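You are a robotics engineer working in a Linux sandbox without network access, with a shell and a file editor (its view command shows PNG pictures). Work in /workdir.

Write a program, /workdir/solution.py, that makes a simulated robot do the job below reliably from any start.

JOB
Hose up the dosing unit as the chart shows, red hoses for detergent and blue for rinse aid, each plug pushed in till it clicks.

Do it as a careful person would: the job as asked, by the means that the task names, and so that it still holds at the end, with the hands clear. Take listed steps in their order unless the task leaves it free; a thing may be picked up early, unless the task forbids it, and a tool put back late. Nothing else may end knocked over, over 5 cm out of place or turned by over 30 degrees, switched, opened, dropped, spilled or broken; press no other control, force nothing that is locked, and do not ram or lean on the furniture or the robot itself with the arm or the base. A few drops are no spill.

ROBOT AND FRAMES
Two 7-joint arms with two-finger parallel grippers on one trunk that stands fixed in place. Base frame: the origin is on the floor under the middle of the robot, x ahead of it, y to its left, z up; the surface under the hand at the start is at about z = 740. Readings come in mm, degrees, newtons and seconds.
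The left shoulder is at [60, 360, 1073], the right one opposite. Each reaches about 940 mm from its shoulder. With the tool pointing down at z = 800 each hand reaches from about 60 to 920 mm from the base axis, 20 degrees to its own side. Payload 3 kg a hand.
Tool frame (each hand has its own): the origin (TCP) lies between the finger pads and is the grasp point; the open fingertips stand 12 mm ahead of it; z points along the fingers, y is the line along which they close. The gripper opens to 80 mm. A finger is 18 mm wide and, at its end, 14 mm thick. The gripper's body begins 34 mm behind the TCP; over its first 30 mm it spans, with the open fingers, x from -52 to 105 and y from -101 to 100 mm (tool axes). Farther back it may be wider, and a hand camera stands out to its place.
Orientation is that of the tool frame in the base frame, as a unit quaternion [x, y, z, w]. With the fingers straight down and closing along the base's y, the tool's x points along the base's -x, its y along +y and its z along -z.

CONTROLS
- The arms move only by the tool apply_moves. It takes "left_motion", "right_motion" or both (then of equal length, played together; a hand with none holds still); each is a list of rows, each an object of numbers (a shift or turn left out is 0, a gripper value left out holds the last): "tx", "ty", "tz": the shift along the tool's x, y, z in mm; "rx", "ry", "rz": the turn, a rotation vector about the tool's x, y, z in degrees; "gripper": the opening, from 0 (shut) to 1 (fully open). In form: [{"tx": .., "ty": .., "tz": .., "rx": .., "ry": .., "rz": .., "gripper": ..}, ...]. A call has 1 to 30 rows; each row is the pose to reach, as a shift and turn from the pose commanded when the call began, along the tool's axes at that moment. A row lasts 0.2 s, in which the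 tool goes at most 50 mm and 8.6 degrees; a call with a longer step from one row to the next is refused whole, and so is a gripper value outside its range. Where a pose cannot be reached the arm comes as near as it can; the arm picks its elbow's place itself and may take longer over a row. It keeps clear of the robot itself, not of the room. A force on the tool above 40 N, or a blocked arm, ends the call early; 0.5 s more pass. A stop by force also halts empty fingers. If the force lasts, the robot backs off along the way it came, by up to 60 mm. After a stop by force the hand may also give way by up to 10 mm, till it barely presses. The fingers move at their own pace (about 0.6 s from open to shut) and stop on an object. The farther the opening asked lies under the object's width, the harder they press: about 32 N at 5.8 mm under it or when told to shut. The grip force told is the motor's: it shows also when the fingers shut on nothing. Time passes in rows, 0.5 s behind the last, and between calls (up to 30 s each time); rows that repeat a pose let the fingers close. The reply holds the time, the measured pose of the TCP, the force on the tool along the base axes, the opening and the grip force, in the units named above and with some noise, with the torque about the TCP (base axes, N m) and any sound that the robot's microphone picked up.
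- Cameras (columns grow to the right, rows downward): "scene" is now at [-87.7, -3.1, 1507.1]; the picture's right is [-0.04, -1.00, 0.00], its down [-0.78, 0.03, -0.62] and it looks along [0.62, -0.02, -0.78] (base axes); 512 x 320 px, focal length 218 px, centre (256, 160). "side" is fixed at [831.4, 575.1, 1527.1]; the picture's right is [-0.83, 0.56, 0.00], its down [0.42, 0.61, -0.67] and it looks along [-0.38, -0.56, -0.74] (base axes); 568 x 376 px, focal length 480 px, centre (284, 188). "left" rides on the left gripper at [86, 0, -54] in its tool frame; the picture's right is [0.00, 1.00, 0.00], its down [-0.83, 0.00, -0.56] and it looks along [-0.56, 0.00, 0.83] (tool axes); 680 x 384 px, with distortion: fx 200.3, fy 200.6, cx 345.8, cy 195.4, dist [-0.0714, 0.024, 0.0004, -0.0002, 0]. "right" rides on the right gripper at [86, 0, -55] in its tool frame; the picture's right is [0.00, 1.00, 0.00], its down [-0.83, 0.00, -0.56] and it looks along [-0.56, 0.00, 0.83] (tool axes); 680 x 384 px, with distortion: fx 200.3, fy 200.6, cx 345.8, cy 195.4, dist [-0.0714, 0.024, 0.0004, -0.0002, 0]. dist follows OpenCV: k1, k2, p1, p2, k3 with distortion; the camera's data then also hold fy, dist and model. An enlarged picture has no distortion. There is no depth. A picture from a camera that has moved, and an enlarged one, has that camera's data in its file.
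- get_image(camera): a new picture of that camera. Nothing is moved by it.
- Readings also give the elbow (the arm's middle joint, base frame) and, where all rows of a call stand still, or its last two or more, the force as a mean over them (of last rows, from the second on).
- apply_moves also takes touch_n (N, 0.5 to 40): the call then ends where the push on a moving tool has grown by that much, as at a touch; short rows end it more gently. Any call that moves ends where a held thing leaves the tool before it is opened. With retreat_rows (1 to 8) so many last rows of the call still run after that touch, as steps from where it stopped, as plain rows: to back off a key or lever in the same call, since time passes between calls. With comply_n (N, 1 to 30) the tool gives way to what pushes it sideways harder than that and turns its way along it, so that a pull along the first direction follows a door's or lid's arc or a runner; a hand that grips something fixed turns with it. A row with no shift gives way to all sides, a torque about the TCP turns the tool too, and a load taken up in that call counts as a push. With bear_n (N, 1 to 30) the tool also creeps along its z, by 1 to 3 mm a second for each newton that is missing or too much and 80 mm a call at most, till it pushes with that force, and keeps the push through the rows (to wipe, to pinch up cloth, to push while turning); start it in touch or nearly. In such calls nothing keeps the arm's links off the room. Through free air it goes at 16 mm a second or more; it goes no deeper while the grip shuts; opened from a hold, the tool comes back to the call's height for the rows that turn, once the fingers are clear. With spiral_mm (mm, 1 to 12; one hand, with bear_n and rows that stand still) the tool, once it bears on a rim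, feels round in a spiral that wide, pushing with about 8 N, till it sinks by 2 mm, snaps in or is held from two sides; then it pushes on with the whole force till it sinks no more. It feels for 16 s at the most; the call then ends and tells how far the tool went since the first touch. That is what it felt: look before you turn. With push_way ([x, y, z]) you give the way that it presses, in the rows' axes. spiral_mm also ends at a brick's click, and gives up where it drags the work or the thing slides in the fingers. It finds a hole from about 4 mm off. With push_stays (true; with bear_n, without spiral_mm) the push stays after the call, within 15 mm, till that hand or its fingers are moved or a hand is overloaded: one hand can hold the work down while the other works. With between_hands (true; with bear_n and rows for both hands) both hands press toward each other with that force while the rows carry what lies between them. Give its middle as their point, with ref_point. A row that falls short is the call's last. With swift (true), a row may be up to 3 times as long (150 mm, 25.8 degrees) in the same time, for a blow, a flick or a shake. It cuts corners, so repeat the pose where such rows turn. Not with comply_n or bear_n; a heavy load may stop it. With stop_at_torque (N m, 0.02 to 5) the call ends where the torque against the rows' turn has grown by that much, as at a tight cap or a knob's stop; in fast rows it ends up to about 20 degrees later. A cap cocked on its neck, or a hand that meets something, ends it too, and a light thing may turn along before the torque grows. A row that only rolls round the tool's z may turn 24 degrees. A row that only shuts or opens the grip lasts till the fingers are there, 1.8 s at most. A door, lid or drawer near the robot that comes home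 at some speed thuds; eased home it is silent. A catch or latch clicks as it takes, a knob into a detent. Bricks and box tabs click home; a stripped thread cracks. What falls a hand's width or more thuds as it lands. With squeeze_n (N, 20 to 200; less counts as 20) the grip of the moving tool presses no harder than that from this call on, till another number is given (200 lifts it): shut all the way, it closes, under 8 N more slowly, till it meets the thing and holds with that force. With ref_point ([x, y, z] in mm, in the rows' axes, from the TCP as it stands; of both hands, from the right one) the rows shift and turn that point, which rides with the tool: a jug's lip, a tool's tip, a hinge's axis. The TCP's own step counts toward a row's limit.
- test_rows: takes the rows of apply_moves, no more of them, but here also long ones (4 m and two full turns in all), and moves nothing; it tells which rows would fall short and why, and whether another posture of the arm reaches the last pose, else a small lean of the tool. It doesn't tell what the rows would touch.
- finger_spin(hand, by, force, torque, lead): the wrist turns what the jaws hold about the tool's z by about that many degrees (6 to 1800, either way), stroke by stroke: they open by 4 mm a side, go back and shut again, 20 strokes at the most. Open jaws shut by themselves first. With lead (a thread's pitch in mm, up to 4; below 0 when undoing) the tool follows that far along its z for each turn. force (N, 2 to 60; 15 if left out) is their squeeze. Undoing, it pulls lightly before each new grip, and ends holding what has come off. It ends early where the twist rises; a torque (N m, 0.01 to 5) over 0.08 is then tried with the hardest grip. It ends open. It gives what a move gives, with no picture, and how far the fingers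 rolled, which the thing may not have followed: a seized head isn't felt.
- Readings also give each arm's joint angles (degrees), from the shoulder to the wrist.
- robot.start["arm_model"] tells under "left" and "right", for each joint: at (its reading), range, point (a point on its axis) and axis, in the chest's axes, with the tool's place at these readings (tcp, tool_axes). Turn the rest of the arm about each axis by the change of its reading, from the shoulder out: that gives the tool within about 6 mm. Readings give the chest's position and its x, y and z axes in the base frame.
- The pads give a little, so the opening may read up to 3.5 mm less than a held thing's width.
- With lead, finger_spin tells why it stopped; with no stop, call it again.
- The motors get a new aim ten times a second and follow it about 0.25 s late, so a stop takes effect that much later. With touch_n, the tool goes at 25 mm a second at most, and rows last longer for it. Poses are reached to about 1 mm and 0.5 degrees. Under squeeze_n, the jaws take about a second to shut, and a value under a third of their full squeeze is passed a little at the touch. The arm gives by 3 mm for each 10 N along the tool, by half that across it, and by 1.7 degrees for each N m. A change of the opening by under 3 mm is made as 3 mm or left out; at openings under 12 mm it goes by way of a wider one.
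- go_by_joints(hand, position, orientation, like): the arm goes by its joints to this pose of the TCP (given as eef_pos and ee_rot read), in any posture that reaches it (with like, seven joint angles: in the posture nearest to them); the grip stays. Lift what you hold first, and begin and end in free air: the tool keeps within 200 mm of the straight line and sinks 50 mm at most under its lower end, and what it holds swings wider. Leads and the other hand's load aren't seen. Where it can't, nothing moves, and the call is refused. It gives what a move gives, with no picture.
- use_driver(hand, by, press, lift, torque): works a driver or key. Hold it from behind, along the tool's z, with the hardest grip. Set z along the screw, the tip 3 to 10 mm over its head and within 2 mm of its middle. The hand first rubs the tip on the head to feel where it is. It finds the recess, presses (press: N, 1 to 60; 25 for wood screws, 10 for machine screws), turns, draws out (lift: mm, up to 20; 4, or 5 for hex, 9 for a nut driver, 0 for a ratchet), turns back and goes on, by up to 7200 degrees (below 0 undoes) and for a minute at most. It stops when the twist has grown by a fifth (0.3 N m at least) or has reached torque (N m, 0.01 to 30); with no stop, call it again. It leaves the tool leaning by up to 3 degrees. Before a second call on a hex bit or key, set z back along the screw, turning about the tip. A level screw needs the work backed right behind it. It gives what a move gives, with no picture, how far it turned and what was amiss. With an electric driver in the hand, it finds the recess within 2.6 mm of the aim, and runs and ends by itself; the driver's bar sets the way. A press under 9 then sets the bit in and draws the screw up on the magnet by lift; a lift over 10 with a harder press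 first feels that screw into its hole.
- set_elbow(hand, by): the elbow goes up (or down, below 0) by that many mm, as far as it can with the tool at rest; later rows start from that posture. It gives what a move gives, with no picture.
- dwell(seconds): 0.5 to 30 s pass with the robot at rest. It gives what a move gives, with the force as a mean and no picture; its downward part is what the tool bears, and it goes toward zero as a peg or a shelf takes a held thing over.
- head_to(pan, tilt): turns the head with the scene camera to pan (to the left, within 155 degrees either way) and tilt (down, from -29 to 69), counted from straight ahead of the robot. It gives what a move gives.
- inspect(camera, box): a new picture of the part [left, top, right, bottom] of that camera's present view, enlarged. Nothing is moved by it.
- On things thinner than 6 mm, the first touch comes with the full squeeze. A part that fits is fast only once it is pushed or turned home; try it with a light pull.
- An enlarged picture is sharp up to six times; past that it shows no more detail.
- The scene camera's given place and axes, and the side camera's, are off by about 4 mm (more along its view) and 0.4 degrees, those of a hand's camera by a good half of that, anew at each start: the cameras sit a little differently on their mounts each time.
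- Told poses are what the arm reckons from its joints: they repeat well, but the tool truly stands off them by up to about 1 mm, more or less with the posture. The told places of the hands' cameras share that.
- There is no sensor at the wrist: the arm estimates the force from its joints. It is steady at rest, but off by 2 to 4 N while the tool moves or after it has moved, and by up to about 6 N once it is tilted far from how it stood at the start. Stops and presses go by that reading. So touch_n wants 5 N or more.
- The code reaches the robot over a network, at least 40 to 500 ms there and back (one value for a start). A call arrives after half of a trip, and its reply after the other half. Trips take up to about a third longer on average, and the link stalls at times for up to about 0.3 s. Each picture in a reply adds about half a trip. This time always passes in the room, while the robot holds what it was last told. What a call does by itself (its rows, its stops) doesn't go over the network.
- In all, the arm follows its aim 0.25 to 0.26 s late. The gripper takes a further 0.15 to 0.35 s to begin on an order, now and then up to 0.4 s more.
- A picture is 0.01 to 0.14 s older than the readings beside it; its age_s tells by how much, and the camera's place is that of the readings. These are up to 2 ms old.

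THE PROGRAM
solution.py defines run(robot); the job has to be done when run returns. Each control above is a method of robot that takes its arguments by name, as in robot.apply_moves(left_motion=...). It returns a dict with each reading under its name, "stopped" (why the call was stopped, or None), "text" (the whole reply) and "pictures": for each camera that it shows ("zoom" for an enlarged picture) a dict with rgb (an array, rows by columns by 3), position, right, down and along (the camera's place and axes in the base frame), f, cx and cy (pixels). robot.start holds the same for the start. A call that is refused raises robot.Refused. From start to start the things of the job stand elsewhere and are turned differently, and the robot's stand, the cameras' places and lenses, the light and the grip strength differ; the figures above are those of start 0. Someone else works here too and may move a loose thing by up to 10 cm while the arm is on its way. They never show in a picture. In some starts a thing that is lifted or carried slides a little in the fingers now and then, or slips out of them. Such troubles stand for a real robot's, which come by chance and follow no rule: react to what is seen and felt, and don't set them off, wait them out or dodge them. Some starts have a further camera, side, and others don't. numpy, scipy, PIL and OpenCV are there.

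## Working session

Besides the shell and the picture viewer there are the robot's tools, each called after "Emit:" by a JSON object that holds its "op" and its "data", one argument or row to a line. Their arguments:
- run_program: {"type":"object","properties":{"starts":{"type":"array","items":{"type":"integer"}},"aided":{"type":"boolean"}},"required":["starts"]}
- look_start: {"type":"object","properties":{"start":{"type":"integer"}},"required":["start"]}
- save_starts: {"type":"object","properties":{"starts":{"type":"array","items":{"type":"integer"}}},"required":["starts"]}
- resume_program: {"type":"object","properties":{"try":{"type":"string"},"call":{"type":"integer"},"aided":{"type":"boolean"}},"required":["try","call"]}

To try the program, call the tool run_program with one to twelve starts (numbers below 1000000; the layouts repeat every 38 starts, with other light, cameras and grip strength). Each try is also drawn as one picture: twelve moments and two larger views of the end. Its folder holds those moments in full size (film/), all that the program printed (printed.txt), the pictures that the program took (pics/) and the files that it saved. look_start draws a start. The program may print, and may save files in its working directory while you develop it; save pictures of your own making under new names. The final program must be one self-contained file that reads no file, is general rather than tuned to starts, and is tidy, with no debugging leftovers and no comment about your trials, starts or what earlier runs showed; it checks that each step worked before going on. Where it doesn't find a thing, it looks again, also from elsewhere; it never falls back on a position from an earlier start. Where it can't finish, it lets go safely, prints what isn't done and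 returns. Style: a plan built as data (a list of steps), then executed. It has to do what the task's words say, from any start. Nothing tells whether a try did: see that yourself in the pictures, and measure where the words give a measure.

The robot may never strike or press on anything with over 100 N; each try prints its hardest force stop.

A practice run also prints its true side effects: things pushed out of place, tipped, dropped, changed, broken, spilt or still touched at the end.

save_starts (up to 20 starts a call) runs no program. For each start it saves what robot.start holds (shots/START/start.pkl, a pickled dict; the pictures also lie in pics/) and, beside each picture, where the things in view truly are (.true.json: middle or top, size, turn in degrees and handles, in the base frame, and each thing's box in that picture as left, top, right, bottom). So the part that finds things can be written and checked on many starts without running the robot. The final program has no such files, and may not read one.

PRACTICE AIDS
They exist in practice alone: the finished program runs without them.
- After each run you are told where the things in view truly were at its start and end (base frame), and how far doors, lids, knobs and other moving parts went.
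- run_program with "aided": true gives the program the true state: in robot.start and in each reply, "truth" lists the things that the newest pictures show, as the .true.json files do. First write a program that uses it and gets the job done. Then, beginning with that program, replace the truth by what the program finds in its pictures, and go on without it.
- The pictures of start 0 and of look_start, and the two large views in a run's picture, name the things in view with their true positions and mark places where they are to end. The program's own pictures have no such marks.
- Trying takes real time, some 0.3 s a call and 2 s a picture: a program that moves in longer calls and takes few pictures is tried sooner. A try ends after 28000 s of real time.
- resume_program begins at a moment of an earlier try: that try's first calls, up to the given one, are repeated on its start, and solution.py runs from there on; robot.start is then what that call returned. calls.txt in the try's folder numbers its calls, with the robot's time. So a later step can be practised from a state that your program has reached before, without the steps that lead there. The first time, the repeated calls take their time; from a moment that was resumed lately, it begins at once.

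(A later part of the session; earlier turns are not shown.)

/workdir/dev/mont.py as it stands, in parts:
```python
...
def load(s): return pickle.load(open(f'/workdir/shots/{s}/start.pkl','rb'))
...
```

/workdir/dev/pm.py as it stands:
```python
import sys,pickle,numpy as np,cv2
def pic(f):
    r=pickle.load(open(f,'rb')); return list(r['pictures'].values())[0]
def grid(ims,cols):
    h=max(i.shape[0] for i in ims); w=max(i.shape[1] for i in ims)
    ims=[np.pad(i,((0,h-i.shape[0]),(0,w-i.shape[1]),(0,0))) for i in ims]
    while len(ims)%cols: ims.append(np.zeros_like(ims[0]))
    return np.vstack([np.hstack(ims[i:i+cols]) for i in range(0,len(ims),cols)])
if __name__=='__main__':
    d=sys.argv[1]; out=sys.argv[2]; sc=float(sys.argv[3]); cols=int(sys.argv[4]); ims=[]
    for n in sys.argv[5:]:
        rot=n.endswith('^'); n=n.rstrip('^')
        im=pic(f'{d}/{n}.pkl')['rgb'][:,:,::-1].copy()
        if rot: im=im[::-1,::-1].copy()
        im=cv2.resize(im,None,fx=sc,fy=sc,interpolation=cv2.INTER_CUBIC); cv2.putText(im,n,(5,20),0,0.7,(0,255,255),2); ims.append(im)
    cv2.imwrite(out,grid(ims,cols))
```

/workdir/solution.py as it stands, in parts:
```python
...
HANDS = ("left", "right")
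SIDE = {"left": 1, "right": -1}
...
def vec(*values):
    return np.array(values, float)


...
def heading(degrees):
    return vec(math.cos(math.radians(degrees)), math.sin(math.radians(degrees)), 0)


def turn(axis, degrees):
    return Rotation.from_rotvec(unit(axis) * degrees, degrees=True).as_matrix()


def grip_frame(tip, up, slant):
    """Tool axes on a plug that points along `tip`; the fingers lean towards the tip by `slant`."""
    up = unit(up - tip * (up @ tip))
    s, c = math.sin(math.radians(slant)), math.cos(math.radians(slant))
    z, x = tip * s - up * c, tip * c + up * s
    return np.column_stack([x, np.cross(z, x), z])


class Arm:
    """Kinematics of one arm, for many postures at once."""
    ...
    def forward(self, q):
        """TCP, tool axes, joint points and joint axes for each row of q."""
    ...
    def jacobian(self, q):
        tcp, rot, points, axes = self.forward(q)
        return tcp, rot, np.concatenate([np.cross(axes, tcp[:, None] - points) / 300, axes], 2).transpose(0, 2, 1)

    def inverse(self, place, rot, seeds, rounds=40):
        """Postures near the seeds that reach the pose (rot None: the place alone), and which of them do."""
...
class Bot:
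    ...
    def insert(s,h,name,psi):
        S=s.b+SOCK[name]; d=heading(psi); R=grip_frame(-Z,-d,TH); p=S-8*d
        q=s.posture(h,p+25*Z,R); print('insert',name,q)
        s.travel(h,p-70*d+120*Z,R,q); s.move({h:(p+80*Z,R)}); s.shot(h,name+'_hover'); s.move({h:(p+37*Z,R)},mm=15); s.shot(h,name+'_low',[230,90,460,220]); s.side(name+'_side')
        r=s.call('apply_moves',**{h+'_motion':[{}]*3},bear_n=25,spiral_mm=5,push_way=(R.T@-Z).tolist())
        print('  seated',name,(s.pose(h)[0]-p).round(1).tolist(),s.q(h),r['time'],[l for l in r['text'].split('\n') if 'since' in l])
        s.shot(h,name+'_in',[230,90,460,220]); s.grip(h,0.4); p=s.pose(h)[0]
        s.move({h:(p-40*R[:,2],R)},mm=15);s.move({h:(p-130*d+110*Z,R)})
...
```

View /workdir/view/a.png

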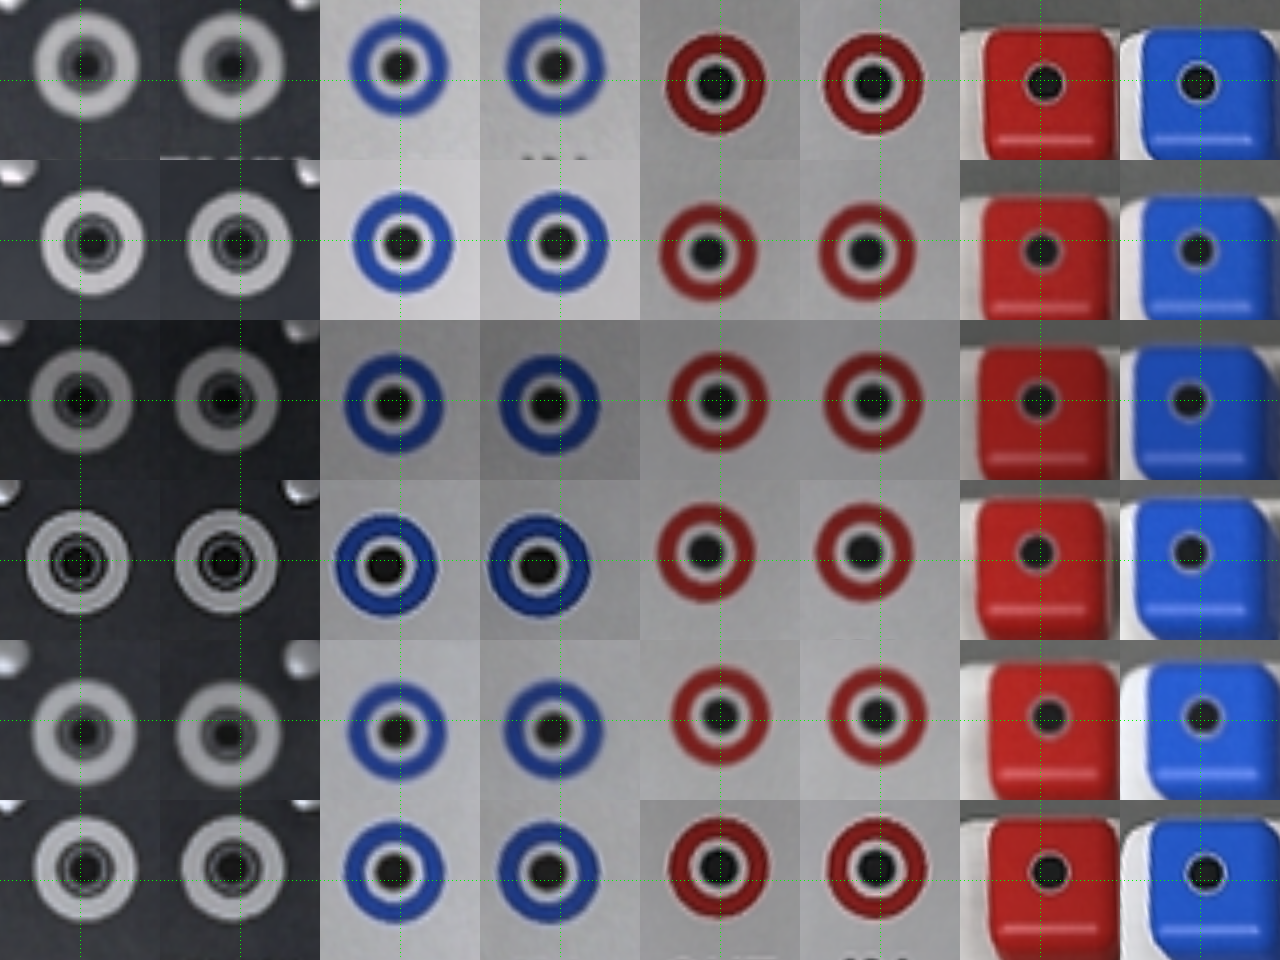

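```bash
cd /workdir; cat > src/20_see.py <<'E'
class View:
    """An enlarged picture from a hand camera, white-balanced, with that camera's pose."""

    def __init__(self, picture, hand, tool):
        self.hand, self.tool = hand, tool
        self.told = np.array(picture["position"], float), np.array([picture[k] for k in ("right", "down", "along")])
        self.place, self.axes = self.told
        self.focal, self.centre = picture["f"], vec(picture["cx"], picture["cy"])
        self.rgb = picture["rgb"].astype(np.float32)
        grey = self.rgb[::3, ::3].reshape(-1, 3)
        top = grey.max(1)
        grey = grey[(np.ptp(grey, axis=1) < 0.3 * top) & (top > 40) & (top < 240)]
        if len(grey) > 200:
            self.rgb /= np.median(grey / grey.mean(1, keepdims=True), axis=0)

    def correct(self, mount):
        """Applies the camera's mounting error: a shift (mm) and a turn (degrees) in tool axes."""
        self.place = self.told[0] + self.tool @ mount[:3]
        self.axes = self.told[1] @ Rotation.from_rotvec(self.tool @ mount[3:], degrees=True).as_matrix().T
        return self

    def pixel(self, points):
        local = (points - self.place) @ self.axes.T
        return local[..., :2] / np.maximum(local[..., 2:], 1) * self.focal + self.centre

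    def ground(self, pixel, z):
        """The point at height z that a pixel shows."""
        ray = np.append((pixel - self.centre) / self.focal, 1) @ self.axes
        return self.place + ray * (z - self.place[2]) / ray[2]

    def sample(self, grid):
        """The colours seen at a grid of points, and which of the points are in the picture."""
        uv = self.pixel(grid).astype(np.float32)
        inside = ((uv >= 0) & (uv <= vec(*self.rgb.shape[1::-1]) - 1)).all(-1)
        return cv2.remap(self.rgb, uv, None, cv2.INTER_LINEAR, borderMode=cv2.BORDER_REPLICATE), inside


def tint(rgb, colour):
    """How surely each pixel is red, or blue, from 0 to 1."""
    r, g, b = np.moveaxis(rgb, -1, 0)
    excess = r - np.maximum(g, b) if colour == "red" else b - np.maximum(r, (r + g) / 2)
    return np.clip((excess / (rgb.max(-1) + 20) - 0.15) / 0.25, 0, 1)


def level_grid(low, high, z, step):
    x, y = np.meshgrid(np.arange(low[0], high[0], step), np.arange(low[1], high[1], step), indexing="ij")
    return np.stack([x, y, np.full_like(x, z)], -1)


E
cat > src/30_unit.py <<'E'
# The dosing unit's parts. Each has the height of its sockets, their places along its row (to the left), and
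# its solid boxes as (x from, x to, y from, y to, top) about the middle of that row.
PARTS = {
    "pump": dict(z=826, sockets={"detergent IN": 89, "detergent OUT": 34, "rinse IN": -34, "rinse OUT": -89},
                 boxes=[(-48, 45, -121, 123, 826), (-56, -40, 35, 95, 815), (-56, -40, -92, -32, 815)]),
    "cans": dict(z=863, sockets={"rinse CAN": 39, "detergent CAN": -39},
                 boxes=[(-34, 33, -78, 78, 845), (-24, 12, -57, 57, 863), (-41, 43, -87, 87, 760)]),
    "block": dict(z=785, sockets={"BOILER": 50, "TANK": -50},
                  boxes=[(-40, 27, -75, 75, 785), (-10, 10, -10, 10, 811), (-6, 6, -6, 6, 823)]),
}


def ring_mean(image, inner, outer, step):
    reach = int(outer / step) + 2
    radius = np.hypot(*np.mgrid[-reach:reach + 1, -reach:reach + 1]) * step
    kernel = np.clip(np.minimum(radius - inner, outer - radius) / step + 0.5, 0, 1).astype(np.float32)
    return cv2.filter2D(image, -1, kernel / kernel.sum(), borderType=cv2.BORDER_REPLICATE)


def socket_response(rgb, part, name, step):
    """How much each point of a top view looks like the middle of that empty socket; 1 at best."""
    light = rgb.max(-1)
    if part == "block":
        ring = ring_mean(light, 7.5, 13, step)
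        return (2 * ring - ring_mean(light, -1, 7.5, step) - ring_mean(light, 13, 17, step)) / (ring + 20)
    colour = tint(rgb, "red" if name.startswith("detergent") else "blue")
    if part == "cans":
        return ring_mean(colour, 5, 8.5, step) - ring_mean(colour, -1, 5, step)
    return ring_mean(colour, 7.5, 12.5, step) - ring_mean(colour, -1, 7.5, step) / 2 - ring_mean(colour, 12.5, 17, step) / 2


class Unit:
    """Where the parts of the dosing unit stand: for each the middle of its socket row, and its turn."""

    def __init__(self, poses):
        self.poses = poses

    def socket(self, name):
        part = next(p for p in PARTS if name in PARTS[p]["sockets"])
        middle, angle = self.poses[part]
        return middle + PARTS[part]["sockets"][name] * heading(angle + 90)

    def at(self, x, y, z):
        """The point at height z that lies x behind and y to the left of the pump's middle."""
        middle, angle = self.poses["pump"]
        return vec(middle[0], middle[1], z) + x * heading(angle) + y * heading(angle + 90)


def find_unit(views):
    """A first place for each part, from the pattern of its sockets; None if a part is not seen."""
    step, poses = 1.5, {}
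    low, high, angles = vec(350, -600), vec(850, 600), np.arange(-12, 12.1, 1.5)
    for part, shape in PARTS.items():
        grid = level_grid(low, high, shape["z"], step)
        seen = [view.sample(grid) for view in views]
        maps = {name: np.max([socket_response(rgb, part, name, step) * inside for rgb, inside in seen], 0)
                for name in shape["sockets"]}
        best = (0.3, None, None)
        for angle in angles:
            score = np.mean([ndimage.shift(ndimage.maximum_filter(maps[name], 3), -along * heading(angle + 90)[:2] / step, order=0)
                             for name, along in shape["sockets"].items()], 0)
            if score.max() > best[0]:
                best = (score.max(), grid.reshape(-1, 3)[score.argmax()], angle)
        if best[1] is None:
            return None
        poses[part] = best[1:]
        if part == "pump":
            low, high, angles = best[1] - vec(70, 500, 0), best[1] + vec(70, 500, 0), [best[2]]
    return Unit(poses)


def spot_socket(view, part, name, near):
    """The pixel at which a view shows an empty socket close to the given point, or None."""
    step = 0.4
    grid = level_grid(near - 28, near + 28, near[2], step)
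    rgb, inside = view.sample(grid)
    if not inside[25:-25, 25:-25].all():
        return None
    response = socket_response(rgb, part, name, step)[42:-42, 42:-42]
    if response.max() < 0.6:
        return None
    peak = np.maximum(response - 0.93 * response.max(), 0)
    return view.pixel((grid[42:-42, 42:-42] * peak[..., None]).sum((0, 1)) / peak.sum())


def calibrate(views, unit_guess):
    """Fits the parts' places and both cameras' mounting errors to all sightings of the sockets."""
    sightings = [(view, part, name, pixel) for view in views for part in PARTS for name in PARTS[part]["sockets"]
                 if (pixel := spot_socket(view, part, name, unit_guess.socket(name))) is not None]
    if any(sum(s[1] == part for s in sightings) < 2 for part in PARTS):
        return None

    def unpack(x):
        moves = x[12:].reshape(-1, 4)
        poses = {part: (unit_guess.poses[part][0] + move[:3], unit_guess.poses["pump"][1] + move[3])
                 for part, move in zip(PARTS, moves)}
        return Unit(poses), dict(zip(HANDS, x[:12].reshape(2, 6))), moves

    def misfit(x):
        fitted, mounts, moves = unpack(x)
        for view in views:
            view.correct(mounts[view.hand])
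        errors = [(view.ground(pixel, fitted.socket(name)[2]) - fitted.socket(name))[:2] / 0.4
                  for view, _, name, pixel in sightings]
        priors = [mount / vec(2, 2, 2, 0.25, 0.25, 0.25) for mount in mounts.values()]
        return np.concatenate(errors + priors + [moves[:, 2] / 0.7, moves[:, 3] - moves[0, 3]])

    fit = least_squares(misfit, np.zeros(12 + 4 * len(PARTS)), loss="soft_l1", f_scale=2)
    return unpack(fit.x)[:2]


E
cat > src/50_rig.py <<'E'
class Trouble(Exception):
    """A move or a step did not come out as meant."""


class Rig:
    """The robot with its latest readings, and the ways to move and to look."""

    def __init__(self, robot):
        self.robot, self.readings = robot, robot.start
        self.arms = {hand: Arm(robot.start, hand) for hand in HANDS}
        self.mounts = {hand: np.zeros(6) for hand in HANDS}
        self.lenses = {hand: self.lens(hand, robot.start["pictures"][hand]) for hand in HANDS}
        self.wall = -560.0
        self.random = np.random.default_rng(0)

    def lens(self, hand, picture):
        place, rot = self.pose(hand)
        axes = np.array([picture[k] for k in ("right", "down", "along")]) @ rot
        return (np.array(picture["position"]) - place) @ rot, axes, picture["f"], vec(picture["cx"], picture["cy"])

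    def pose(self, hand):
        return vec(*self.readings[hand + "_eef_pos"]), Rotation.from_quat(self.readings[hand + "_ee_rot"]).as_matrix()

    def joints(self, hand):
        return vec(*self.readings[hand + "_joint angles"])

    def gap(self, hand):
        return self.readings[hand + "_finger_gap"]

    def call(self, control, **arguments):
        reply = getattr(self.robot, control)(**arguments)
        if "left_eef_pos" in reply:
            self.readings = reply
        return reply

    def look(self, hand, box):
        picture = self.call("inspect", camera=hand, box=[int(v) for v in box])["pictures"]["zoom"]
        return View(picture, hand, self.pose(hand)[1]).correct(self.mounts[hand])

    def look_at(self, hand, point, radius):
        """An enlarged picture of what lies within about `radius` of a point."""
        (place, rot), (offset, axes, focal, centre) = self.pose(hand), self.lenses[hand]
        local = axes @ ((point - place) @ rot - offset)
        half = np.clip(focal * radius / local[2], 32, 190) * vec(680 / 384, 1)
        middle = np.clip(local[:2] / local[2] * focal + centre, half, vec(680, 384) - half)
        return self.look(hand, [*(middle - half), *(middle + half)])

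    def grip(self, hand, opening):
        return self.call("apply_moves", **{hand + "_motion": [{"gripper": opening / 80}] * 2})

    def glide(self, goals, step=30, opening=None, **options):
        """Moves each given hand in a straight line to its pose; with options, a stop is the caller's to read."""
        for _ in range(4):
            ways = {}
            for hand, (place, rot) in goals.items():
                now, axes = self.pose(hand)
                ways[hand] = np.append((place - now) @ axes, Rotation.from_matrix(axes.T @ rot).as_rotvec(degrees=True))
            count = max(1, *(math.ceil(max(np.linalg.norm(w[:3]) / step, np.linalg.norm(w[3:]) / 7)) for w in ways.values()))
            extra = {} if opening is None else {"gripper": opening / 80}
            rows = {hand + "_motion": [dict(zip(("tx", "ty", "tz", "rx", "ry", "rz"), (way * i / count).tolist()), **extra)
                                       for i in range(1, min(count, 30) + 1)] for hand, way in ways.items()}
            reply = self.call("apply_moves", **rows, **options)
            if options:
                return reply
            if reply["stopped"]:
                raise Trouble(reply["stopped"])
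            if all(self.has_reached(hand, *goal) for hand, goal in goals.items()):
                return reply
        raise Trouble("an arm fell short of its pose")

    def has_reached(self, hand, place, rot):
        now, axes = self.pose(hand)
        return np.linalg.norm(now - place) < 4 and Rotation.from_matrix(axes.T @ rot).magnitude() < math.radians(2.5)

    def strain(self, hand, q):
        """How bad each posture is: near a joint's limit, the wall, the table, the trunk or a singularity."""
        arm = self.arms[hand]
        points = arm.forward(q)[2]
        elbow, wrist = points[:, 3], points[:, 5]
        margin = np.minimum(q - arm.low, arm.high - q)
        slack = np.linalg.svd(arm.jacobian(q)[2], compute_uv=False)[:, -1]
        return (4 * np.exp(-margin / vec(10, 10, 10, 3, 10, 10, 10)).sum(1) + 3 * np.exp(-slack / 0.08)
                + np.exp((self.wall + 185 - elbow[:, 1]) / 15) + np.exp((self.wall + 165 - wrist[:, 1]) / 15)
                + np.exp((1200 - elbow[:, 2]) / 60) + np.exp((90 - SIDE[hand] * elbow[:, 1]) / 50)
                + np.linalg.norm(q - vec(10, 10, 0, 135, 0, 55, 0), axis=1) / 200)

    def posture(self, hand, place, rot, tries=120):
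        """The least strained posture for a pose, and its strain; None if there is none."""
        arm = self.arms[hand]
        q, reached = arm.inverse(place, rot, arm.home + self.random.normal(size=(tries, 7)) * [40, 30, 40, 20, 90, 30, 90])
        if not reached.any():
            return None, math.inf
        strain = self.strain(hand, q[reached])
        return q[reached][strain.argmin()], strain.min()

    def route(self, hand, goal, spread):
        """Postures on the way to a goal posture that keep the TCP on the straight line at the least strain."""
        arm, start = self.arms[hand], self.joints(hand)
        ends = arm.forward(np.array([start, goal]))[0]
        legs = math.ceil(max(np.abs(goal - start).max() / 45, np.linalg.norm(ends[1] - ends[0]) / 250, 0.1))
        paths, costs = start[None, None], np.zeros(1)
        for share in np.arange(1, legs + 1) / legs:
            layer = goal[None]
            if share < 1:
                seeds = start + (goal - start) * share + self.random.normal(size=(150, 7)) * spread * self.random.random((150, 1))
                layer, reached = arm.inverse(ends[0] + (ends[1] - ends[0]) * share, None, seeds, 15)
                layer = layer[reached] if reached.any() else layer
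            total = costs[:, None] + ((layer[None] - paths[:, -1, None]) ** 2).sum(2) / 2000 + self.strain(hand, layer)
            paths, costs = np.concatenate([paths[total.argmin(0)], layer[:, None]], 1), total.min(0)
        return paths[0, 1:]

    def swing(self, hand, place, rot, like=None):
        """Takes a hand through free air to a pose by the joints, in a good posture or one like the given."""
        arm = self.arms[hand]
        for spread in (15, 25, 35):
            goal = self.posture(hand, place, rot)[0] if like is None else arm.inverse(place, rot, like)[0][0]
            if goal is None:
                raise Trouble("a pose is out of reach")
            try:
                for q in self.route(hand, goal, spread):
                    tcp, axes = arm.forward(q)[:2]
                    reply = self.call("go_by_joints", hand=hand, position=tcp[0].tolist(), like=q.tolist(),
                                      orientation=Rotation.from_matrix(axes[0]).as_quat().tolist())
                    if reply["stopped"]:
                        raise Trouble(reply["stopped"])
                break
            except self.robot.Refused:
                continue
        if not self.has_reached(hand, place, rot):
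            self.glide({hand: (place, rot)})


E
cat > dev/e2.py <<'E'
import pickle
SURVEY=[134,8,557,247]
def run(robot):
    rig=Rig(robot); R=turn(Y,15)@grip_frame(-X,Z,0); out={}
    rig.glide({h:(vec(500,205*SIDE[h]-40,1080),R) for h in HANDS})
    first=[rig.look(h,SURVEY) for h in HANDS]; out['first']=[v.__dict__ for v in first]
    u=find_unit(first); print(u.poses); views=[]
    for yaw in (-50,50,0):
        rig.glide({h:(u.at(-90,-25+205*SIDE[h]-1.6*yaw,1080),turn(Z,yaw)@turn(Y,15-abs(yaw)/4)@grip_frame(-X,Z,0)) for h in HANDS})
        print(yaw,[rig.readings[h+'_elbow'] for h in HANDS])
        views+=[rig.look(h,SURVEY) for h in HANDS]
    out['views']=[v.__dict__ for v in views]; out['truth']=robot.start.get('truth')
    pickle.dump(out,open('data.pkl','wb'))
    u,m=calibrate(views,u); print({k:(v[0].round(1).tolist(),round(v[1],2)) for k,v in u.poses.items()})
E
cat src/{10_arm,20_see,30_unit,50_rig}.py dev/e2.py > solution.py; python3 - <<'E'
import sys,pickle,time; sys.path.insert(0,'dev')
exec(open('solution.py').read())
for s in range(12):
    d=pickle.load(open(f'runs/006_start{s}/data.pkl','rb')); b=vec(*d['blank'][:2],0)
    vs=[View(d[h+'A'],h,d[h+'A']['tool'][1]) for h in HANDS]; t=time.time(); u=find_unit(vs); t1=time.time()
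    print(s,[( (p-b).round(1).tolist(),float(a)) for p,a in u.poses.values()],end=' '); u,m=calibrate(vs,u); print([((p-b).round(1).tolist(),round(float(a),1)) for p,a in u.poses.values()],'%.1f %.1f'%(t1-t,time.time()-t1))
E
```

```text
0 [([-12.5, 254.5, 826.0], 0.0), ([-10.5, 518.0, 863.0], 0.0), ([1.5, 0.5, 785.0], 0.0)] [([-9.3, 253.8, 826.2], 0.2), ([-8.4, 515.9, 863.3], 0.1), ([2.6, -1.3, 784.4], 0.2)] 0.7 0.1
1 [([-11.5, 255.0, 826.0], 0.0), ([-9.5, 515.5, 863.0], 0.0), ([-3.5, 2.5, 785.0], 0.0)] [([-11.1, 254.0, 826.2], 0.2), ([-10.1, 515.7, 863.3], 0.3), ([1.1, -0.8, 784.4], 0.2)] 0.7 0.1
2 [([-12.0, 255.0, 826.0], 0.0), ([-13.0, 518.5, 863.0], 0.0), ([-2.5, -2.0, 785.0], 0.0)] [([-12.5, 252.9, 826.3], 0.1), ([-11.2, 514.5, 863.2], 0.2), ([-0.8, -2.7, 784.4], 0.2)] 0.7 0.1
3 [([-10.0, 253.0, 826.0], 0.0), ([-8.0, 519.5, 863.0], 0.0), ([1.0, -2.5, 785.0], 0.0)] [([-10.2, 252.9, 826.5], 0.3), ([-9.4, 515.1, 863.3], 0.3), ([1.9, -2.8, 784.4], 0.3)] 0.7 0.1
4 [([-12.5, 255.5, 826.0], 0.0), ([-10.5, 520.5, 863.0], 0.0), ([-1.5, 1.5, 785.0], 0.0)] [([-12.5, 255.5, 826.5], 0.2), ([-11.2, 517.4, 863.3], 0.2), ([-0.1, 0.2, 784.4], 0.3)] 0.7 0.1
5 [([-8.5, 253.0, 826.0], 0.0), ([-8.0, 519.5, 863.0], 0.0), ([-3.5, 3.5, 785.0], 0.0)] [([-12.9, 255.0, 826.5], 0.4), ([-12.7, 516.9, 863.3], 0.4), ([0.2, -1.4, 784.4], 0.4)] 0.7 0.1
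6 [([-10.5, 258.0, 826.0], 0.0), ([-8.5, 520.0, 863.0], 0.0), ([-2.5, 1.0, 785.0], 0.0)] [([-10.4, 255.7, 826.3], 0.2), ([-9.5, 517.3, 863.3], 0.3), ([1.9, -1.3, 784.4], 0.3)] 0.7 0.1
7 [([-10.0, 255.0, 826.0], 0.0), ([-6.5, 518.5, 863.0], 0.0), ([-0.5, -3.5, 785.0], 0.0)] [([-9.5, 253.3, 826.4], -0.0), ([-7.5, 515.0, 863.3], -0.0), ([1.9, -3.5, 784.4], 0.1)] 0.7 0.1
8 [([-11.0, 253.5, 826.0], 0.0), ([-9.0, 517.0, 863.0], 0.0), ([-4.5, 1.0, 785.0], 0.0)] [([-11.3, 253.2, 826.2], 0.0), ([-10.0, 514.9, 863.3], 0.1), ([-0.4, -2.2, 784.4], 0.0)] 0.7 0.1
9 [([-10.0, 250.0, 826.0], 0.0), ([-8.0, 516.5, 863.0], 0.0), ([-5.0, 0.5, 785.0], 0.0)] [([-13.6, 252.8, 826.6], 0.3), ([-12.7, 514.7, 863.2], 0.3), ([-1.0, -3.2, 784.4], 0.3)] 0.7 0.1
10 [([-8.5, 256.0, 826.0], 0.0), ([-8.0, 516.5, 863.0], 0.0), ([1.0, -1.0, 785.0], 0.0)] [([-8.3, 253.6, 826.4], 0.3), ([-8.0, 515.0, 863.2], 0.3), ([4.5, -2.8, 784.4], 0.3)] 0.7 0.1
11 [([-11.5, 252.0, 826.0], 0.0), ([-9.5, 517.0, 863.0], 0.0), ([-6.5, 1.0, 785.0], 0.0)] [([-13.8, 253.6, 826.5], 0.0), ([-11.8, 515.3, 863.3], 0.1), ([-2.7, -2.0, 784.4], 0.0)] 0.7 0.1
```

Emit:
{"op": "run_program", "data": {
  "starts": [12,13,14,15,16,17],
  "aided": true
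}}

```text
start 12: the program ran to its end; ended at 15 s after 12 calls; force stops 0; side effects: none; picture: runs/011_start12/film.png
truly, at the start (base frame, mm): red hose middle [303.0, 20.0, 744.0]; red hose plug middle [317.0, 284.0, 748.0], turned -65.0 degrees; red hose plug middle [290.0, -243.0, 748.0], turned -80.0 degrees; blue hose middle [339.0, -66.0, 744.0]; blue hose plug middle [337.0, 199.0, 748.0], turned -3.0 degrees; blue hose plug middle [358.0, -328.0, 748.0], turned 25.0 degrees; red hose middle [464.0, 17.0, 744.0]; red hose plug middle [441.0, 280.0, 748.0], turned -57.0 degrees; red hose plug middle [487.0, -246.0, 748.0], turned -74.0 degrees; blue hose middle [385.0, 16.0, 744.0]; blue hose plug middle [398.0, 280.0, 748.0], turned -82.0 degrees; blue hose plug middle [383.0, -248.0, 748.0], turned -86.0 degrees; blanking plug middle [558.0, -235.0, 798.0], turned 90.0 degrees; hose chart middle [730.0, -31.0, 903.0], turned -100.0 degrees; stacking post middle [378.0, 480.0, 785.0], turned 90.0 degrees
truly, at the end (base frame, mm): red hose middle [303.0, 20.0, 744.0]; red hose plug middle [317.0, 284.0, 748.0], turned -65.0 degrees; red hose plug middle [290.0, -243.0, 748.0], turned -80.0 degrees; blue hose middle [339.0, -66.0, 744.0]; blue hose plug middle [337.0, 199.0, 748.0], turned -3.0 degrees; blue hose plug middle [358.0, -328.0, 748.0], turned 25.0 degrees; red hose middle [464.0, 17.0, 744.0]; red hose plug middle [441.0, 280.0, 748.0], turned -57.0 degrees; red hose plug middle [487.0, -246.0, 748.0], turned -74.0 degrees; blue hose middle [385.0, 16.0, 744.0]; blue hose plug middle [398.0, 280.0, 748.0], turned -82.0 degrees; blue hose plug middle [383.0, -248.0, 748.0], turned -86.0 degrees; blanking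 plug middle [558.0, -235.0, 798.0], turned 90.0 degrees; hose chart middle [730.0, -31.0, 903.0], turned -100.0 degrees; stacking post middle [378.0, 480.0, 785.0], turned 90.0 degrees
{'pump': (array([545. ,  16.5, 826. ]), np.float64(0.0)), 'cans': (array([548.5, 284.5, 863. ]), np.float64(0.0)), 'block': (array([ 556. , -237.5,  785. ]), np.float64(0.0))}
-50 [[7.2, 372.9, 1394.9], [38.0, -333.9, 1398.0]]
50 [[44.1, 328.9, 1398.1], [4.9, -380.1, 1394.1]]
0 [[66.0, 342.0, 1399.0], [65.0, -350.0, 1399.0]]
{'pump': ([547.0, 21.0, 826.4], np.float64(0.14)), 'cans': ([548.5, 283.1, 863.1], np.float64(0.18)), 'block': ([558.7, -236.3, 784.3], np.float64(0.03))}

start 13: the program ran to its end; ended at 15 s after 12 calls; force stops 0; side effects: none; picture: runs/011_start13/film.png
truly, at the start (base frame, mm): red hose middle [284.0, -47.0, 744.0]; red hose plug middle [291.0, 217.0, 748.0], turned -63.0 degrees; red hose plug middle [278.0, -310.0, 748.0], turned -80.0 degrees; blue hose middle [449.0, -138.0, 744.0]; blue hose plug middle [476.0, 125.0, 748.0], turned 36.0 degrees; blue hose plug middle [405.0, -398.0, 748.0], turned 41.0 degrees; red hose middle [407.0, 9.0, 748.0]; red hose plug middle [433.0, 271.0, 748.0], turned -112.0 degrees; red hose plug middle [372.0, -252.0, 748.0], turned 26.0 degrees; blue hose middle [394.0, 137.0, 744.0]; blue hose plug middle [374.0, 400.0, 748.0], turned -76.0 degrees; blue hose plug middle [420.0, -126.0, 748.0], turned -87.0 degrees; hose chart middle [740.0, 100.0, 903.0], turned -94.0 degrees; blanking plug middle [558.0, -235.0, 798.0], turned 90.0 degrees; cross divider middle [585.0, 567.0, 771.0], turned -90.0 degrees; cross divider middle [535.0, 567.0, 771.0], turned -90.0 degrees
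truly, at the end (base frame, mm): red hose middle [284.0, -47.0, 744.0]; red hose plug middle [291.0, 217.0, 748.0], turned -63.0 degrees; red hose plug middle [278.0, -310.0, 748.0], turned -80.0 degrees; blue hose middle [449.0, -138.0, 744.0]; blue hose plug middle [476.0, 125.0, 748.0], turned 36.0 degrees; blue hose plug middle [405.0, -398.0, 748.0], turned 41.0 degrees; red hose middle [407.0, 9.0, 748.0]; red hose plug middle [433.0, 271.0, 748.0], turned -112.0 degrees; red hose plug middle [372.0, -252.0, 748.0], turned 26.0 degrees; blue hose middle [394.0, 137.0, 744.0]; blue hose plug middle [374.0, 400.0, 748.0], turned -76.0 degrees; blue hose plug middle [420.0, -126.0, 748.0], turned -87.0 degrees; blanking plug middle [558.0, -235.0, 798.0], turned 90.0 degrees; hose chart middle [740.0, 100.0, 903.0], turned -94.0 degrees; stacking post middle [378.0, 480.0, 785.0], turned 90.0 degrees
{'pump': (array([546.5,  24. , 826. ]), np.float64(0.0)), 'cans': (array([548.5, 289. , 863. ]), np.float64(0.0)), 'block': (array([ 557.5, -233. ,  785. ]), np.float64(0.0))}
-50 [[8.1, 375.0, 1395.0], [47.9, -342.0, 1399.1]]
50 [[41.9, 330.9, 1398.0], [10.1, -391.2, 1394.3]]
0 [[68.1, 343.9, 1399.2], [69.9, -355.2, 1398.8]]
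{'pump': ([547.6, 22.1, 826.3], np.float64(0.03)), 'cans': ([549.3, 284.3, 863.5], np.float64(0.04)), 'block': ([558.9, -235.8, 783.8], np.float64(-0.07))}

start 14: the program crashed; ended at 18 s after 12 calls; force stops 0; side effects: none; picture: runs/011_start14/film.png
truly, at the start (base frame, mm): red hose middle [318.0, 98.0, 744.0]; red hose plug middle [320.0, 362.0, 748.0], turned -62.0 degrees; red hose plug middle [315.0, -165.0, 748.0], turned -80.0 degrees; blue hose middle [359.0, -8.0, 744.0]; blue hose plug middle [360.0, 256.0, 748.0], turned -62.0 degrees; blue hose plug middle [358.0, -271.0, 748.0], turned -79.0 degrees; red hose middle [447.0, -51.0, 744.0]; red hose plug middle [474.0, 211.0, 748.0], turned -68.0 degrees; red hose plug middle [421.0, -314.0, 748.0], turned -85.0 degrees; blue hose middle [417.0, 68.0, 744.0]; blue hose plug middle [409.0, 332.0, 748.0], turned -60.0 degrees; blue hose plug middle [424.0, -195.0, 748.0], turned -77.0 degrees; blanking plug middle [558.0, -235.0, 798.0], turned 90.0 degrees; stacking post middle [378.0, 480.0, 785.0], turned 90.0 degrees; stacking post middle [378.0, 538.0, 785.0], turned 90.0 degrees; cross divider middle [535.0, 567.0, 771.0], turned -90.0 degrees
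truly, at the end (base frame, mm): red hose middle [318.0, 98.0, 744.0]; red hose plug middle [320.0, 362.0, 748.0], turned -62.0 degrees; red hose plug middle [315.0, -165.0, 748.0], turned -80.0 degrees; blue hose middle [359.0, -8.0, 744.0]; blue hose plug middle [360.0, 256.0, 748.0], turned -62.0 degrees; blue hose plug middle [358.0, -271.0, 748.0], turned -79.0 degrees; red hose middle [447.0, -51.0, 744.0]; red hose plug middle [474.0, 211.0, 748.0], turned -68.0 degrees; red hose plug middle [421.0, -314.0, 748.0], turned -85.0 degrees; blue hose middle [417.0, 68.0, 744.0]; blue hose plug middle [409.0, 332.0, 748.0], turned -60.0 degrees; blue hose plug middle [424.0, -195.0, 748.0], turned -77.0 degrees; blanking plug middle [558.0, -235.0, 798.0], turned 90.0 degrees; stacking post middle [378.0, 480.0, 785.0], turned 90.0 degrees; hose chart middle [778.0, 25.0, 903.0], turned -83.0 degrees
{'pump': (array([546.5,  18. , 826. ]), np.float64(0.0)), 'cans': (array([553., 280., 863.]), np.float64(0.0)), 'block': (array([ 556. , -234.5,  785. ]), np.float64(0.0))}
-50 [[5.0, 363.1, 1395.1], [42.1, -337.0, 1398.1]]
50 [[42.9, 322.2, 1397.0], [6.9, -383.9, 1394.0]]
0 [[66.1, 337.0, 1399.0], [64.9, -352.2, 1399.1]]
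Traceback (most recent call last):
  File "solution.py", line 396, in run
    u,m=calibrate(views,u); print({k:(v[0].round(1).tolist(),round(v[1],2)) for k,v in u.poses.items()})
    ^^^
TypeError: cannot unpack non-iterable NoneType object

start 15: the program ran to its end; ended at 12 s after 12 calls; force stops 0; side effects: none; picture: runs/011_start15/film.png
truly, at the start (base frame, mm): red hose middle [276.0, 90.0, 744.0]; red hose plug middle [278.0, 354.0, 748.0], turned -62.0 degrees; red hose plug middle [274.0, -173.0, 748.0], turned -79.0 degrees; blue hose middle [308.0, -27.0, 744.0]; blue hose plug middle [333.0, 236.0, 748.0], turned -67.0 degrees; blue hose plug middle [284.0, -289.0, 748.0], turned -84.0 degrees; red hose middle [456.0, 33.0, 744.0]; red hose plug middle [467.0, 297.0, 748.0], turned -64.0 degrees; red hose plug middle [446.0, -230.0, 748.0], turned -81.0 degrees; blue hose middle [352.0, 55.0, 744.0]; blue hose plug middle [383.0, 317.0, 748.0], turned -69.0 degrees; blue hose plug middle [320.0, -206.0, 748.0], turned -86.0 degrees; hose chart middle [792.0, -68.0, 903.0], turned -97.0 degrees; blanking plug middle [558.0, -235.0, 798.0], turned 90.0 degrees
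truly, at the end (base frame, mm): red hose middle [276.0, 90.0, 744.0]; red hose plug middle [278.0, 354.0, 748.0], turned -62.0 degrees; red hose plug middle [274.0, -173.0, 748.0], turned -79.0 degrees; blue hose middle [308.0, -27.0, 744.0]; blue hose plug middle [333.0, 236.0, 748.0], turned -67.0 degrees; blue hose plug middle [284.0, -289.0, 748.0], turned -84.0 degrees; red hose middle [456.0, 33.0, 744.0]; red hose plug middle [467.0, 297.0, 748.0], turned -64.0 degrees; red hose plug middle [446.0, -230.0, 748.0], turned -81.0 degrees; blue hose middle [352.0, 55.0, 744.0]; blue hose plug middle [383.0, 317.0, 748.0], turned -69.0 degrees; blue hose plug middle [320.0, -206.0, 748.0], turned -86.0 degrees; blanking plug middle [558.0, -235.0, 798.0], turned 90.0 degrees; stacking post middle [378.0, 480.0, 785.0], turned 90.0 degrees; hose chart middle [792.0, -68.0, 903.0], turned -97.0 degrees
{'pump': (array([545.,  18., 826.]), np.float64(0.0)), 'cans': (array([547., 280., 863.]), np.float64(0.0)), 'block': (array([ 556. , -234.5,  785. ]), np.float64(0.0))}
-50 [[5.1, 374.0, 1395.0], [42.9, -339.8, 1398.9]]
50 [[44.1, 329.1, 1398.0], [5.9, -386.9, 1394.1]]
0 [[66.0, 342.1, 1398.8], [63.9, -353.8, 1399.8]]
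{'pump': ([547.8, 21.5, 826.2], np.float64(0.01)), 'cans': ([549.8, 284.0, 862.7], np.float64(0.32)), 'block': ([558.9, -235.4, 784.1], np.float64(-0.13))}

start 16: the program ran to its end; ended at 17 s after 12 calls; force stops 0; side effects: none; picture: runs/011_start16/film.png
truly, at the start (base frame, mm): red hose middle [278.0, -54.0, 744.0]; red hose plug middle [282.0, 209.0, 748.0], turned -63.0 degrees; red hose plug middle [274.0, -318.0, 748.0], turned -80.0 degrees; blue hose middle [329.0, -56.0, 744.0]; blue hose plug middle [343.0, 208.0, 748.0], turned -65.0 degrees; blue hose plug middle [316.0, -319.0, 748.0], turned -82.0 degrees; red hose middle [466.0, -168.0, 745.0]; red hose plug middle [436.0, 91.0, 751.0], turned 2.0 degrees; red hose plug middle [518.0, -426.0, 748.0], turned -132.0 degrees; blue hose middle [424.0, 69.0, 745.0]; blue hose plug middle [424.0, 332.0, 748.0], turned -99.0 degrees; blue hose plug middle [414.0, -192.0, 748.0], turned 53.0 degrees; hose chart middle [774.0, 90.0, 903.0], turned -92.0 degrees; blanking plug middle [558.0, -285.0, 798.0], turned 90.0 degrees; stacking post middle [378.0, 430.0, 785.0], turned 90.0 degrees; cross divider middle [585.0, 517.0, 771.0], turned -90.0 degrees
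truly, at the end (base frame, mm): red hose middle [278.0, -54.0, 744.0]; red hose plug middle [282.0, 209.0, 748.0], turned -63.0 degrees; red hose plug middle [274.0, -318.0, 748.0], turned -80.0 degrees; blue hose middle [329.0, -56.0, 744.0]; blue hose plug middle [343.0, 208.0, 748.0], turned -65.0 degrees; blue hose plug middle [316.0, -319.0, 748.0], turned -82.0 degrees; red hose middle [466.0, -168.0, 745.0]; red hose plug middle [436.0, 91.0, 751.0], turned 2.0 degrees; red hose plug middle [518.0, -426.0, 748.0], turned -132.0 degrees; blue hose middle [424.0, 69.0, 745.0]; blue hose plug middle [424.0, 332.0, 748.0], turned -99.0 degrees; blue hose plug middle [414.0, -192.0, 748.0], turned 53.0 degrees; blanking plug middle [558.0, -285.0, 798.0], turned 90.0 degrees; hose chart middle [774.0, 90.0, 903.0], turned -92.0 degrees; stacking post middle [378.0, 430.0, 785.0], turned 90.0 degrees
{'pump': (array([548. , -28.5, 826. ]), np.float64(0.0)), 'cans': (array([545.5, 232. , 863. ]), np.float64(0.0)), 'block': (array([ 559., -287.,  785.]), np.float64(0.0))}
-50 [[19.0, 367.1, 1397.4], [26.1, -341.9, 1397.1]]
50 [[70.0, 324.0, 1396.7], [0.2, -389.1, 1393.1]]
0 [[82.9, 334.9, 1398.0], [57.1, -358.1, 1400.0]]
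{'pump': ([548.6, -28.6, 826.3], np.float64(0.33)), 'cans': ([548.9, 234.1, 863.1], np.float64(0.36)), 'block': ([560.8, -286.0, 784.9], np.float64(0.21))}

start 17: the program crashed; ended at 14 s after 12 calls; force stops 0; side effects: none; picture: runs/011_start17/film.png
truly, at the start (base frame, mm): red hose middle [329.0, 76.0, 744.0]; red hose plug middle [340.0, 336.0, 748.0], turned -3.0 degrees; red hose plug middle [334.0, -187.0, 748.0], turned 38.0 degrees; blue hose middle [380.0, -63.0, 744.0]; blue hose plug middle [352.0, 200.0, 748.0], turned -32.0 degrees; blue hose plug middle [378.0, -326.0, 748.0], turned -57.0 degrees; red hose middle [450.0, -110.0, 745.0]; red hose plug middle [443.0, 153.0, 749.0], turned 91.0 degrees; red hose plug middle [457.0, -374.0, 748.0], turned -65.0 degrees; blue hose middle [448.0, 82.0, 744.0]; blue hose plug middle [403.0, 342.0, 748.0], turned -62.0 degrees; blue hose plug middle [493.0, -177.0, 748.0], turned -63.0 degrees; blanking plug middle [558.0, -235.0, 798.0], turned 90.0 degrees; hose chart middle [701.0, -42.0, 903.0], turned -94.0 degrees; stacking post middle [378.0, 480.0, 785.0], turned 90.0 degrees; stacking post middle [378.0, 538.0, 785.0], turned 90.0 degrees
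truly, at the end (base frame, mm): red hose middle [329.0, 76.0, 744.0]; red hose plug middle [340.0, 336.0, 748.0], turned -3.0 degrees; red hose plug middle [334.0, -187.0, 748.0], turned 38.0 degrees; blue hose middle [380.0, -63.0, 744.0]; blue hose plug middle [352.0, 200.0, 748.0], turned -32.0 degrees; blue hose plug middle [378.0, -326.0, 748.0], turned -57.0 degrees; red hose middle [450.0, -110.0, 745.0]; red hose plug middle [443.0, 153.0, 749.0], turned 91.0 degrees; red hose plug middle [457.0, -374.0, 748.0], turned -65.0 degrees; blue hose middle [448.0, 82.0, 744.0]; blue hose plug middle [403.0, 342.0, 748.0], turned -62.0 degrees; blue hose plug middle [493.0, -177.0, 748.0], turned -63.0 degrees; blanking plug middle [558.0, -235.0, 798.0], turned 90.0 degrees; hose chart middle [701.0, -42.0, 903.0], turned -94.0 degrees; stacking post middle [378.0, 480.0, 785.0], turned 90.0 degrees
{'pump': (array([545.,  21., 826.]), np.float64(0.0)), 'cans': (array([544. , 284.5, 863. ]), np.float64(0.0)), 'block': (array([ 557.5, -237.5,  785. ]), np.float64(0.0))}
-50 [[4.9, 366.1, 1395.0], [44.0, -338.0, 1397.9]]
50 [[38.9, 323.9, 1397.0], [4.9, -386.0, 1393.9]]
0 [[62.9, 338.9, 1399.0], [66.0, -353.0, 1398.9]]
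Traceback (most recent call last):
  File "solution.py", line 396, in run
    u,m=calibrate(views,u); print({k:(v[0].round(1).tolist(),round(v[1],2)) for k,v in u.poses.items()})
    ^^^
TypeError: cannot unpack non-iterable NoneType object
```

```bash
cd /workdir; cat > dev/lib.py <<'E'
import sys,pickle,glob,time; sys.path.insert(0,'/workdir/dev')
for f in sorted(glob.glob('/workdir/src/*.py')): exec(compile(open(f).read(),f,'exec'))
from pm import grid
np.set_printoptions(precision=1,suppress=True,linewidth=200)
def mk(d):
    v=View.__new__(View); v.__dict__.update(d); return v
def bgr(v): return np.clip(v[::-1,::-1,::-1],0,255).astype(np.uint8).copy()
E
python3 - <<'E'
exec(open('dev/lib.py').read())
for s in range(12,18):
    d=pickle.load(open(f'runs/011_start{s}/data.pkl','rb')); b=vec(*[t for t in d['truth'] if t['name']=='blanking plug'][0]['centre'][:2],0)
    u=find_unit([mk(v) for v in d['first']]); vs=[mk(v) for v in d['views']]
    if s==14: cv2.imwrite('view/a.png',grid([bgr(v.rgb) for v in vs],2))
    print(s,end=' ')
    for part in PARTS:
        for n in PARTS[part]['sockets']:
            r=[]
            for v in vs:
                p=u.socket(n); rgb,ins=v.sample(level_grid(p-28,p+28,p[2],.4))
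                if ins[25:-25,25:-25].all(): r.append('%2.0f'%(100*socket_response(rgb,part,n,.4)[42:-42,42:-42].max()))
            print(' '.join(r),end=' | ')
    print()
E
```

```text
12 80 93 86 85 91 | 92 87 85 91 | 91 86 83 89 | 91 88 84 89 | 66 51 | 65 34 67 | 111 107 98 109 | 111 111 114 | 
13 86 94 90 89 90 | 92 90 89 89 | 90 89 87 88 | 90 91 87 87 | 72 63 | 70 38 69 | 105 103 107 105 | 105 107 108 | 
14 65 93 77 75 90 | 93 79 75 90 | 91 78 73 88 | 89 81 81 75 88 | 56 38 | 49 16 49 | 111 108 94 111 | 111 110 114 | 
15 75 91 83 80 82 | 89 84 81 82 | 86 84 80 79 | 85 86 81 79 | 62 44 | 60 27 62 | 98 95 99 98 | 95 99 99 | 
16 74 94 83 81 89 | 93 85 82 89 | 91 84 81 87 | 90 88 81 82 88 | 62 48 | 63 32 61 | 106 103 97 106 | 104 105 108 | 
17 56 86 76 72 73 | 84 80 75 74 | 81 81 73 71 | 80 85 45 75 72 | 50 33 | 49 15 47 | 87 84 87 87 | 85 90 91 | 
```

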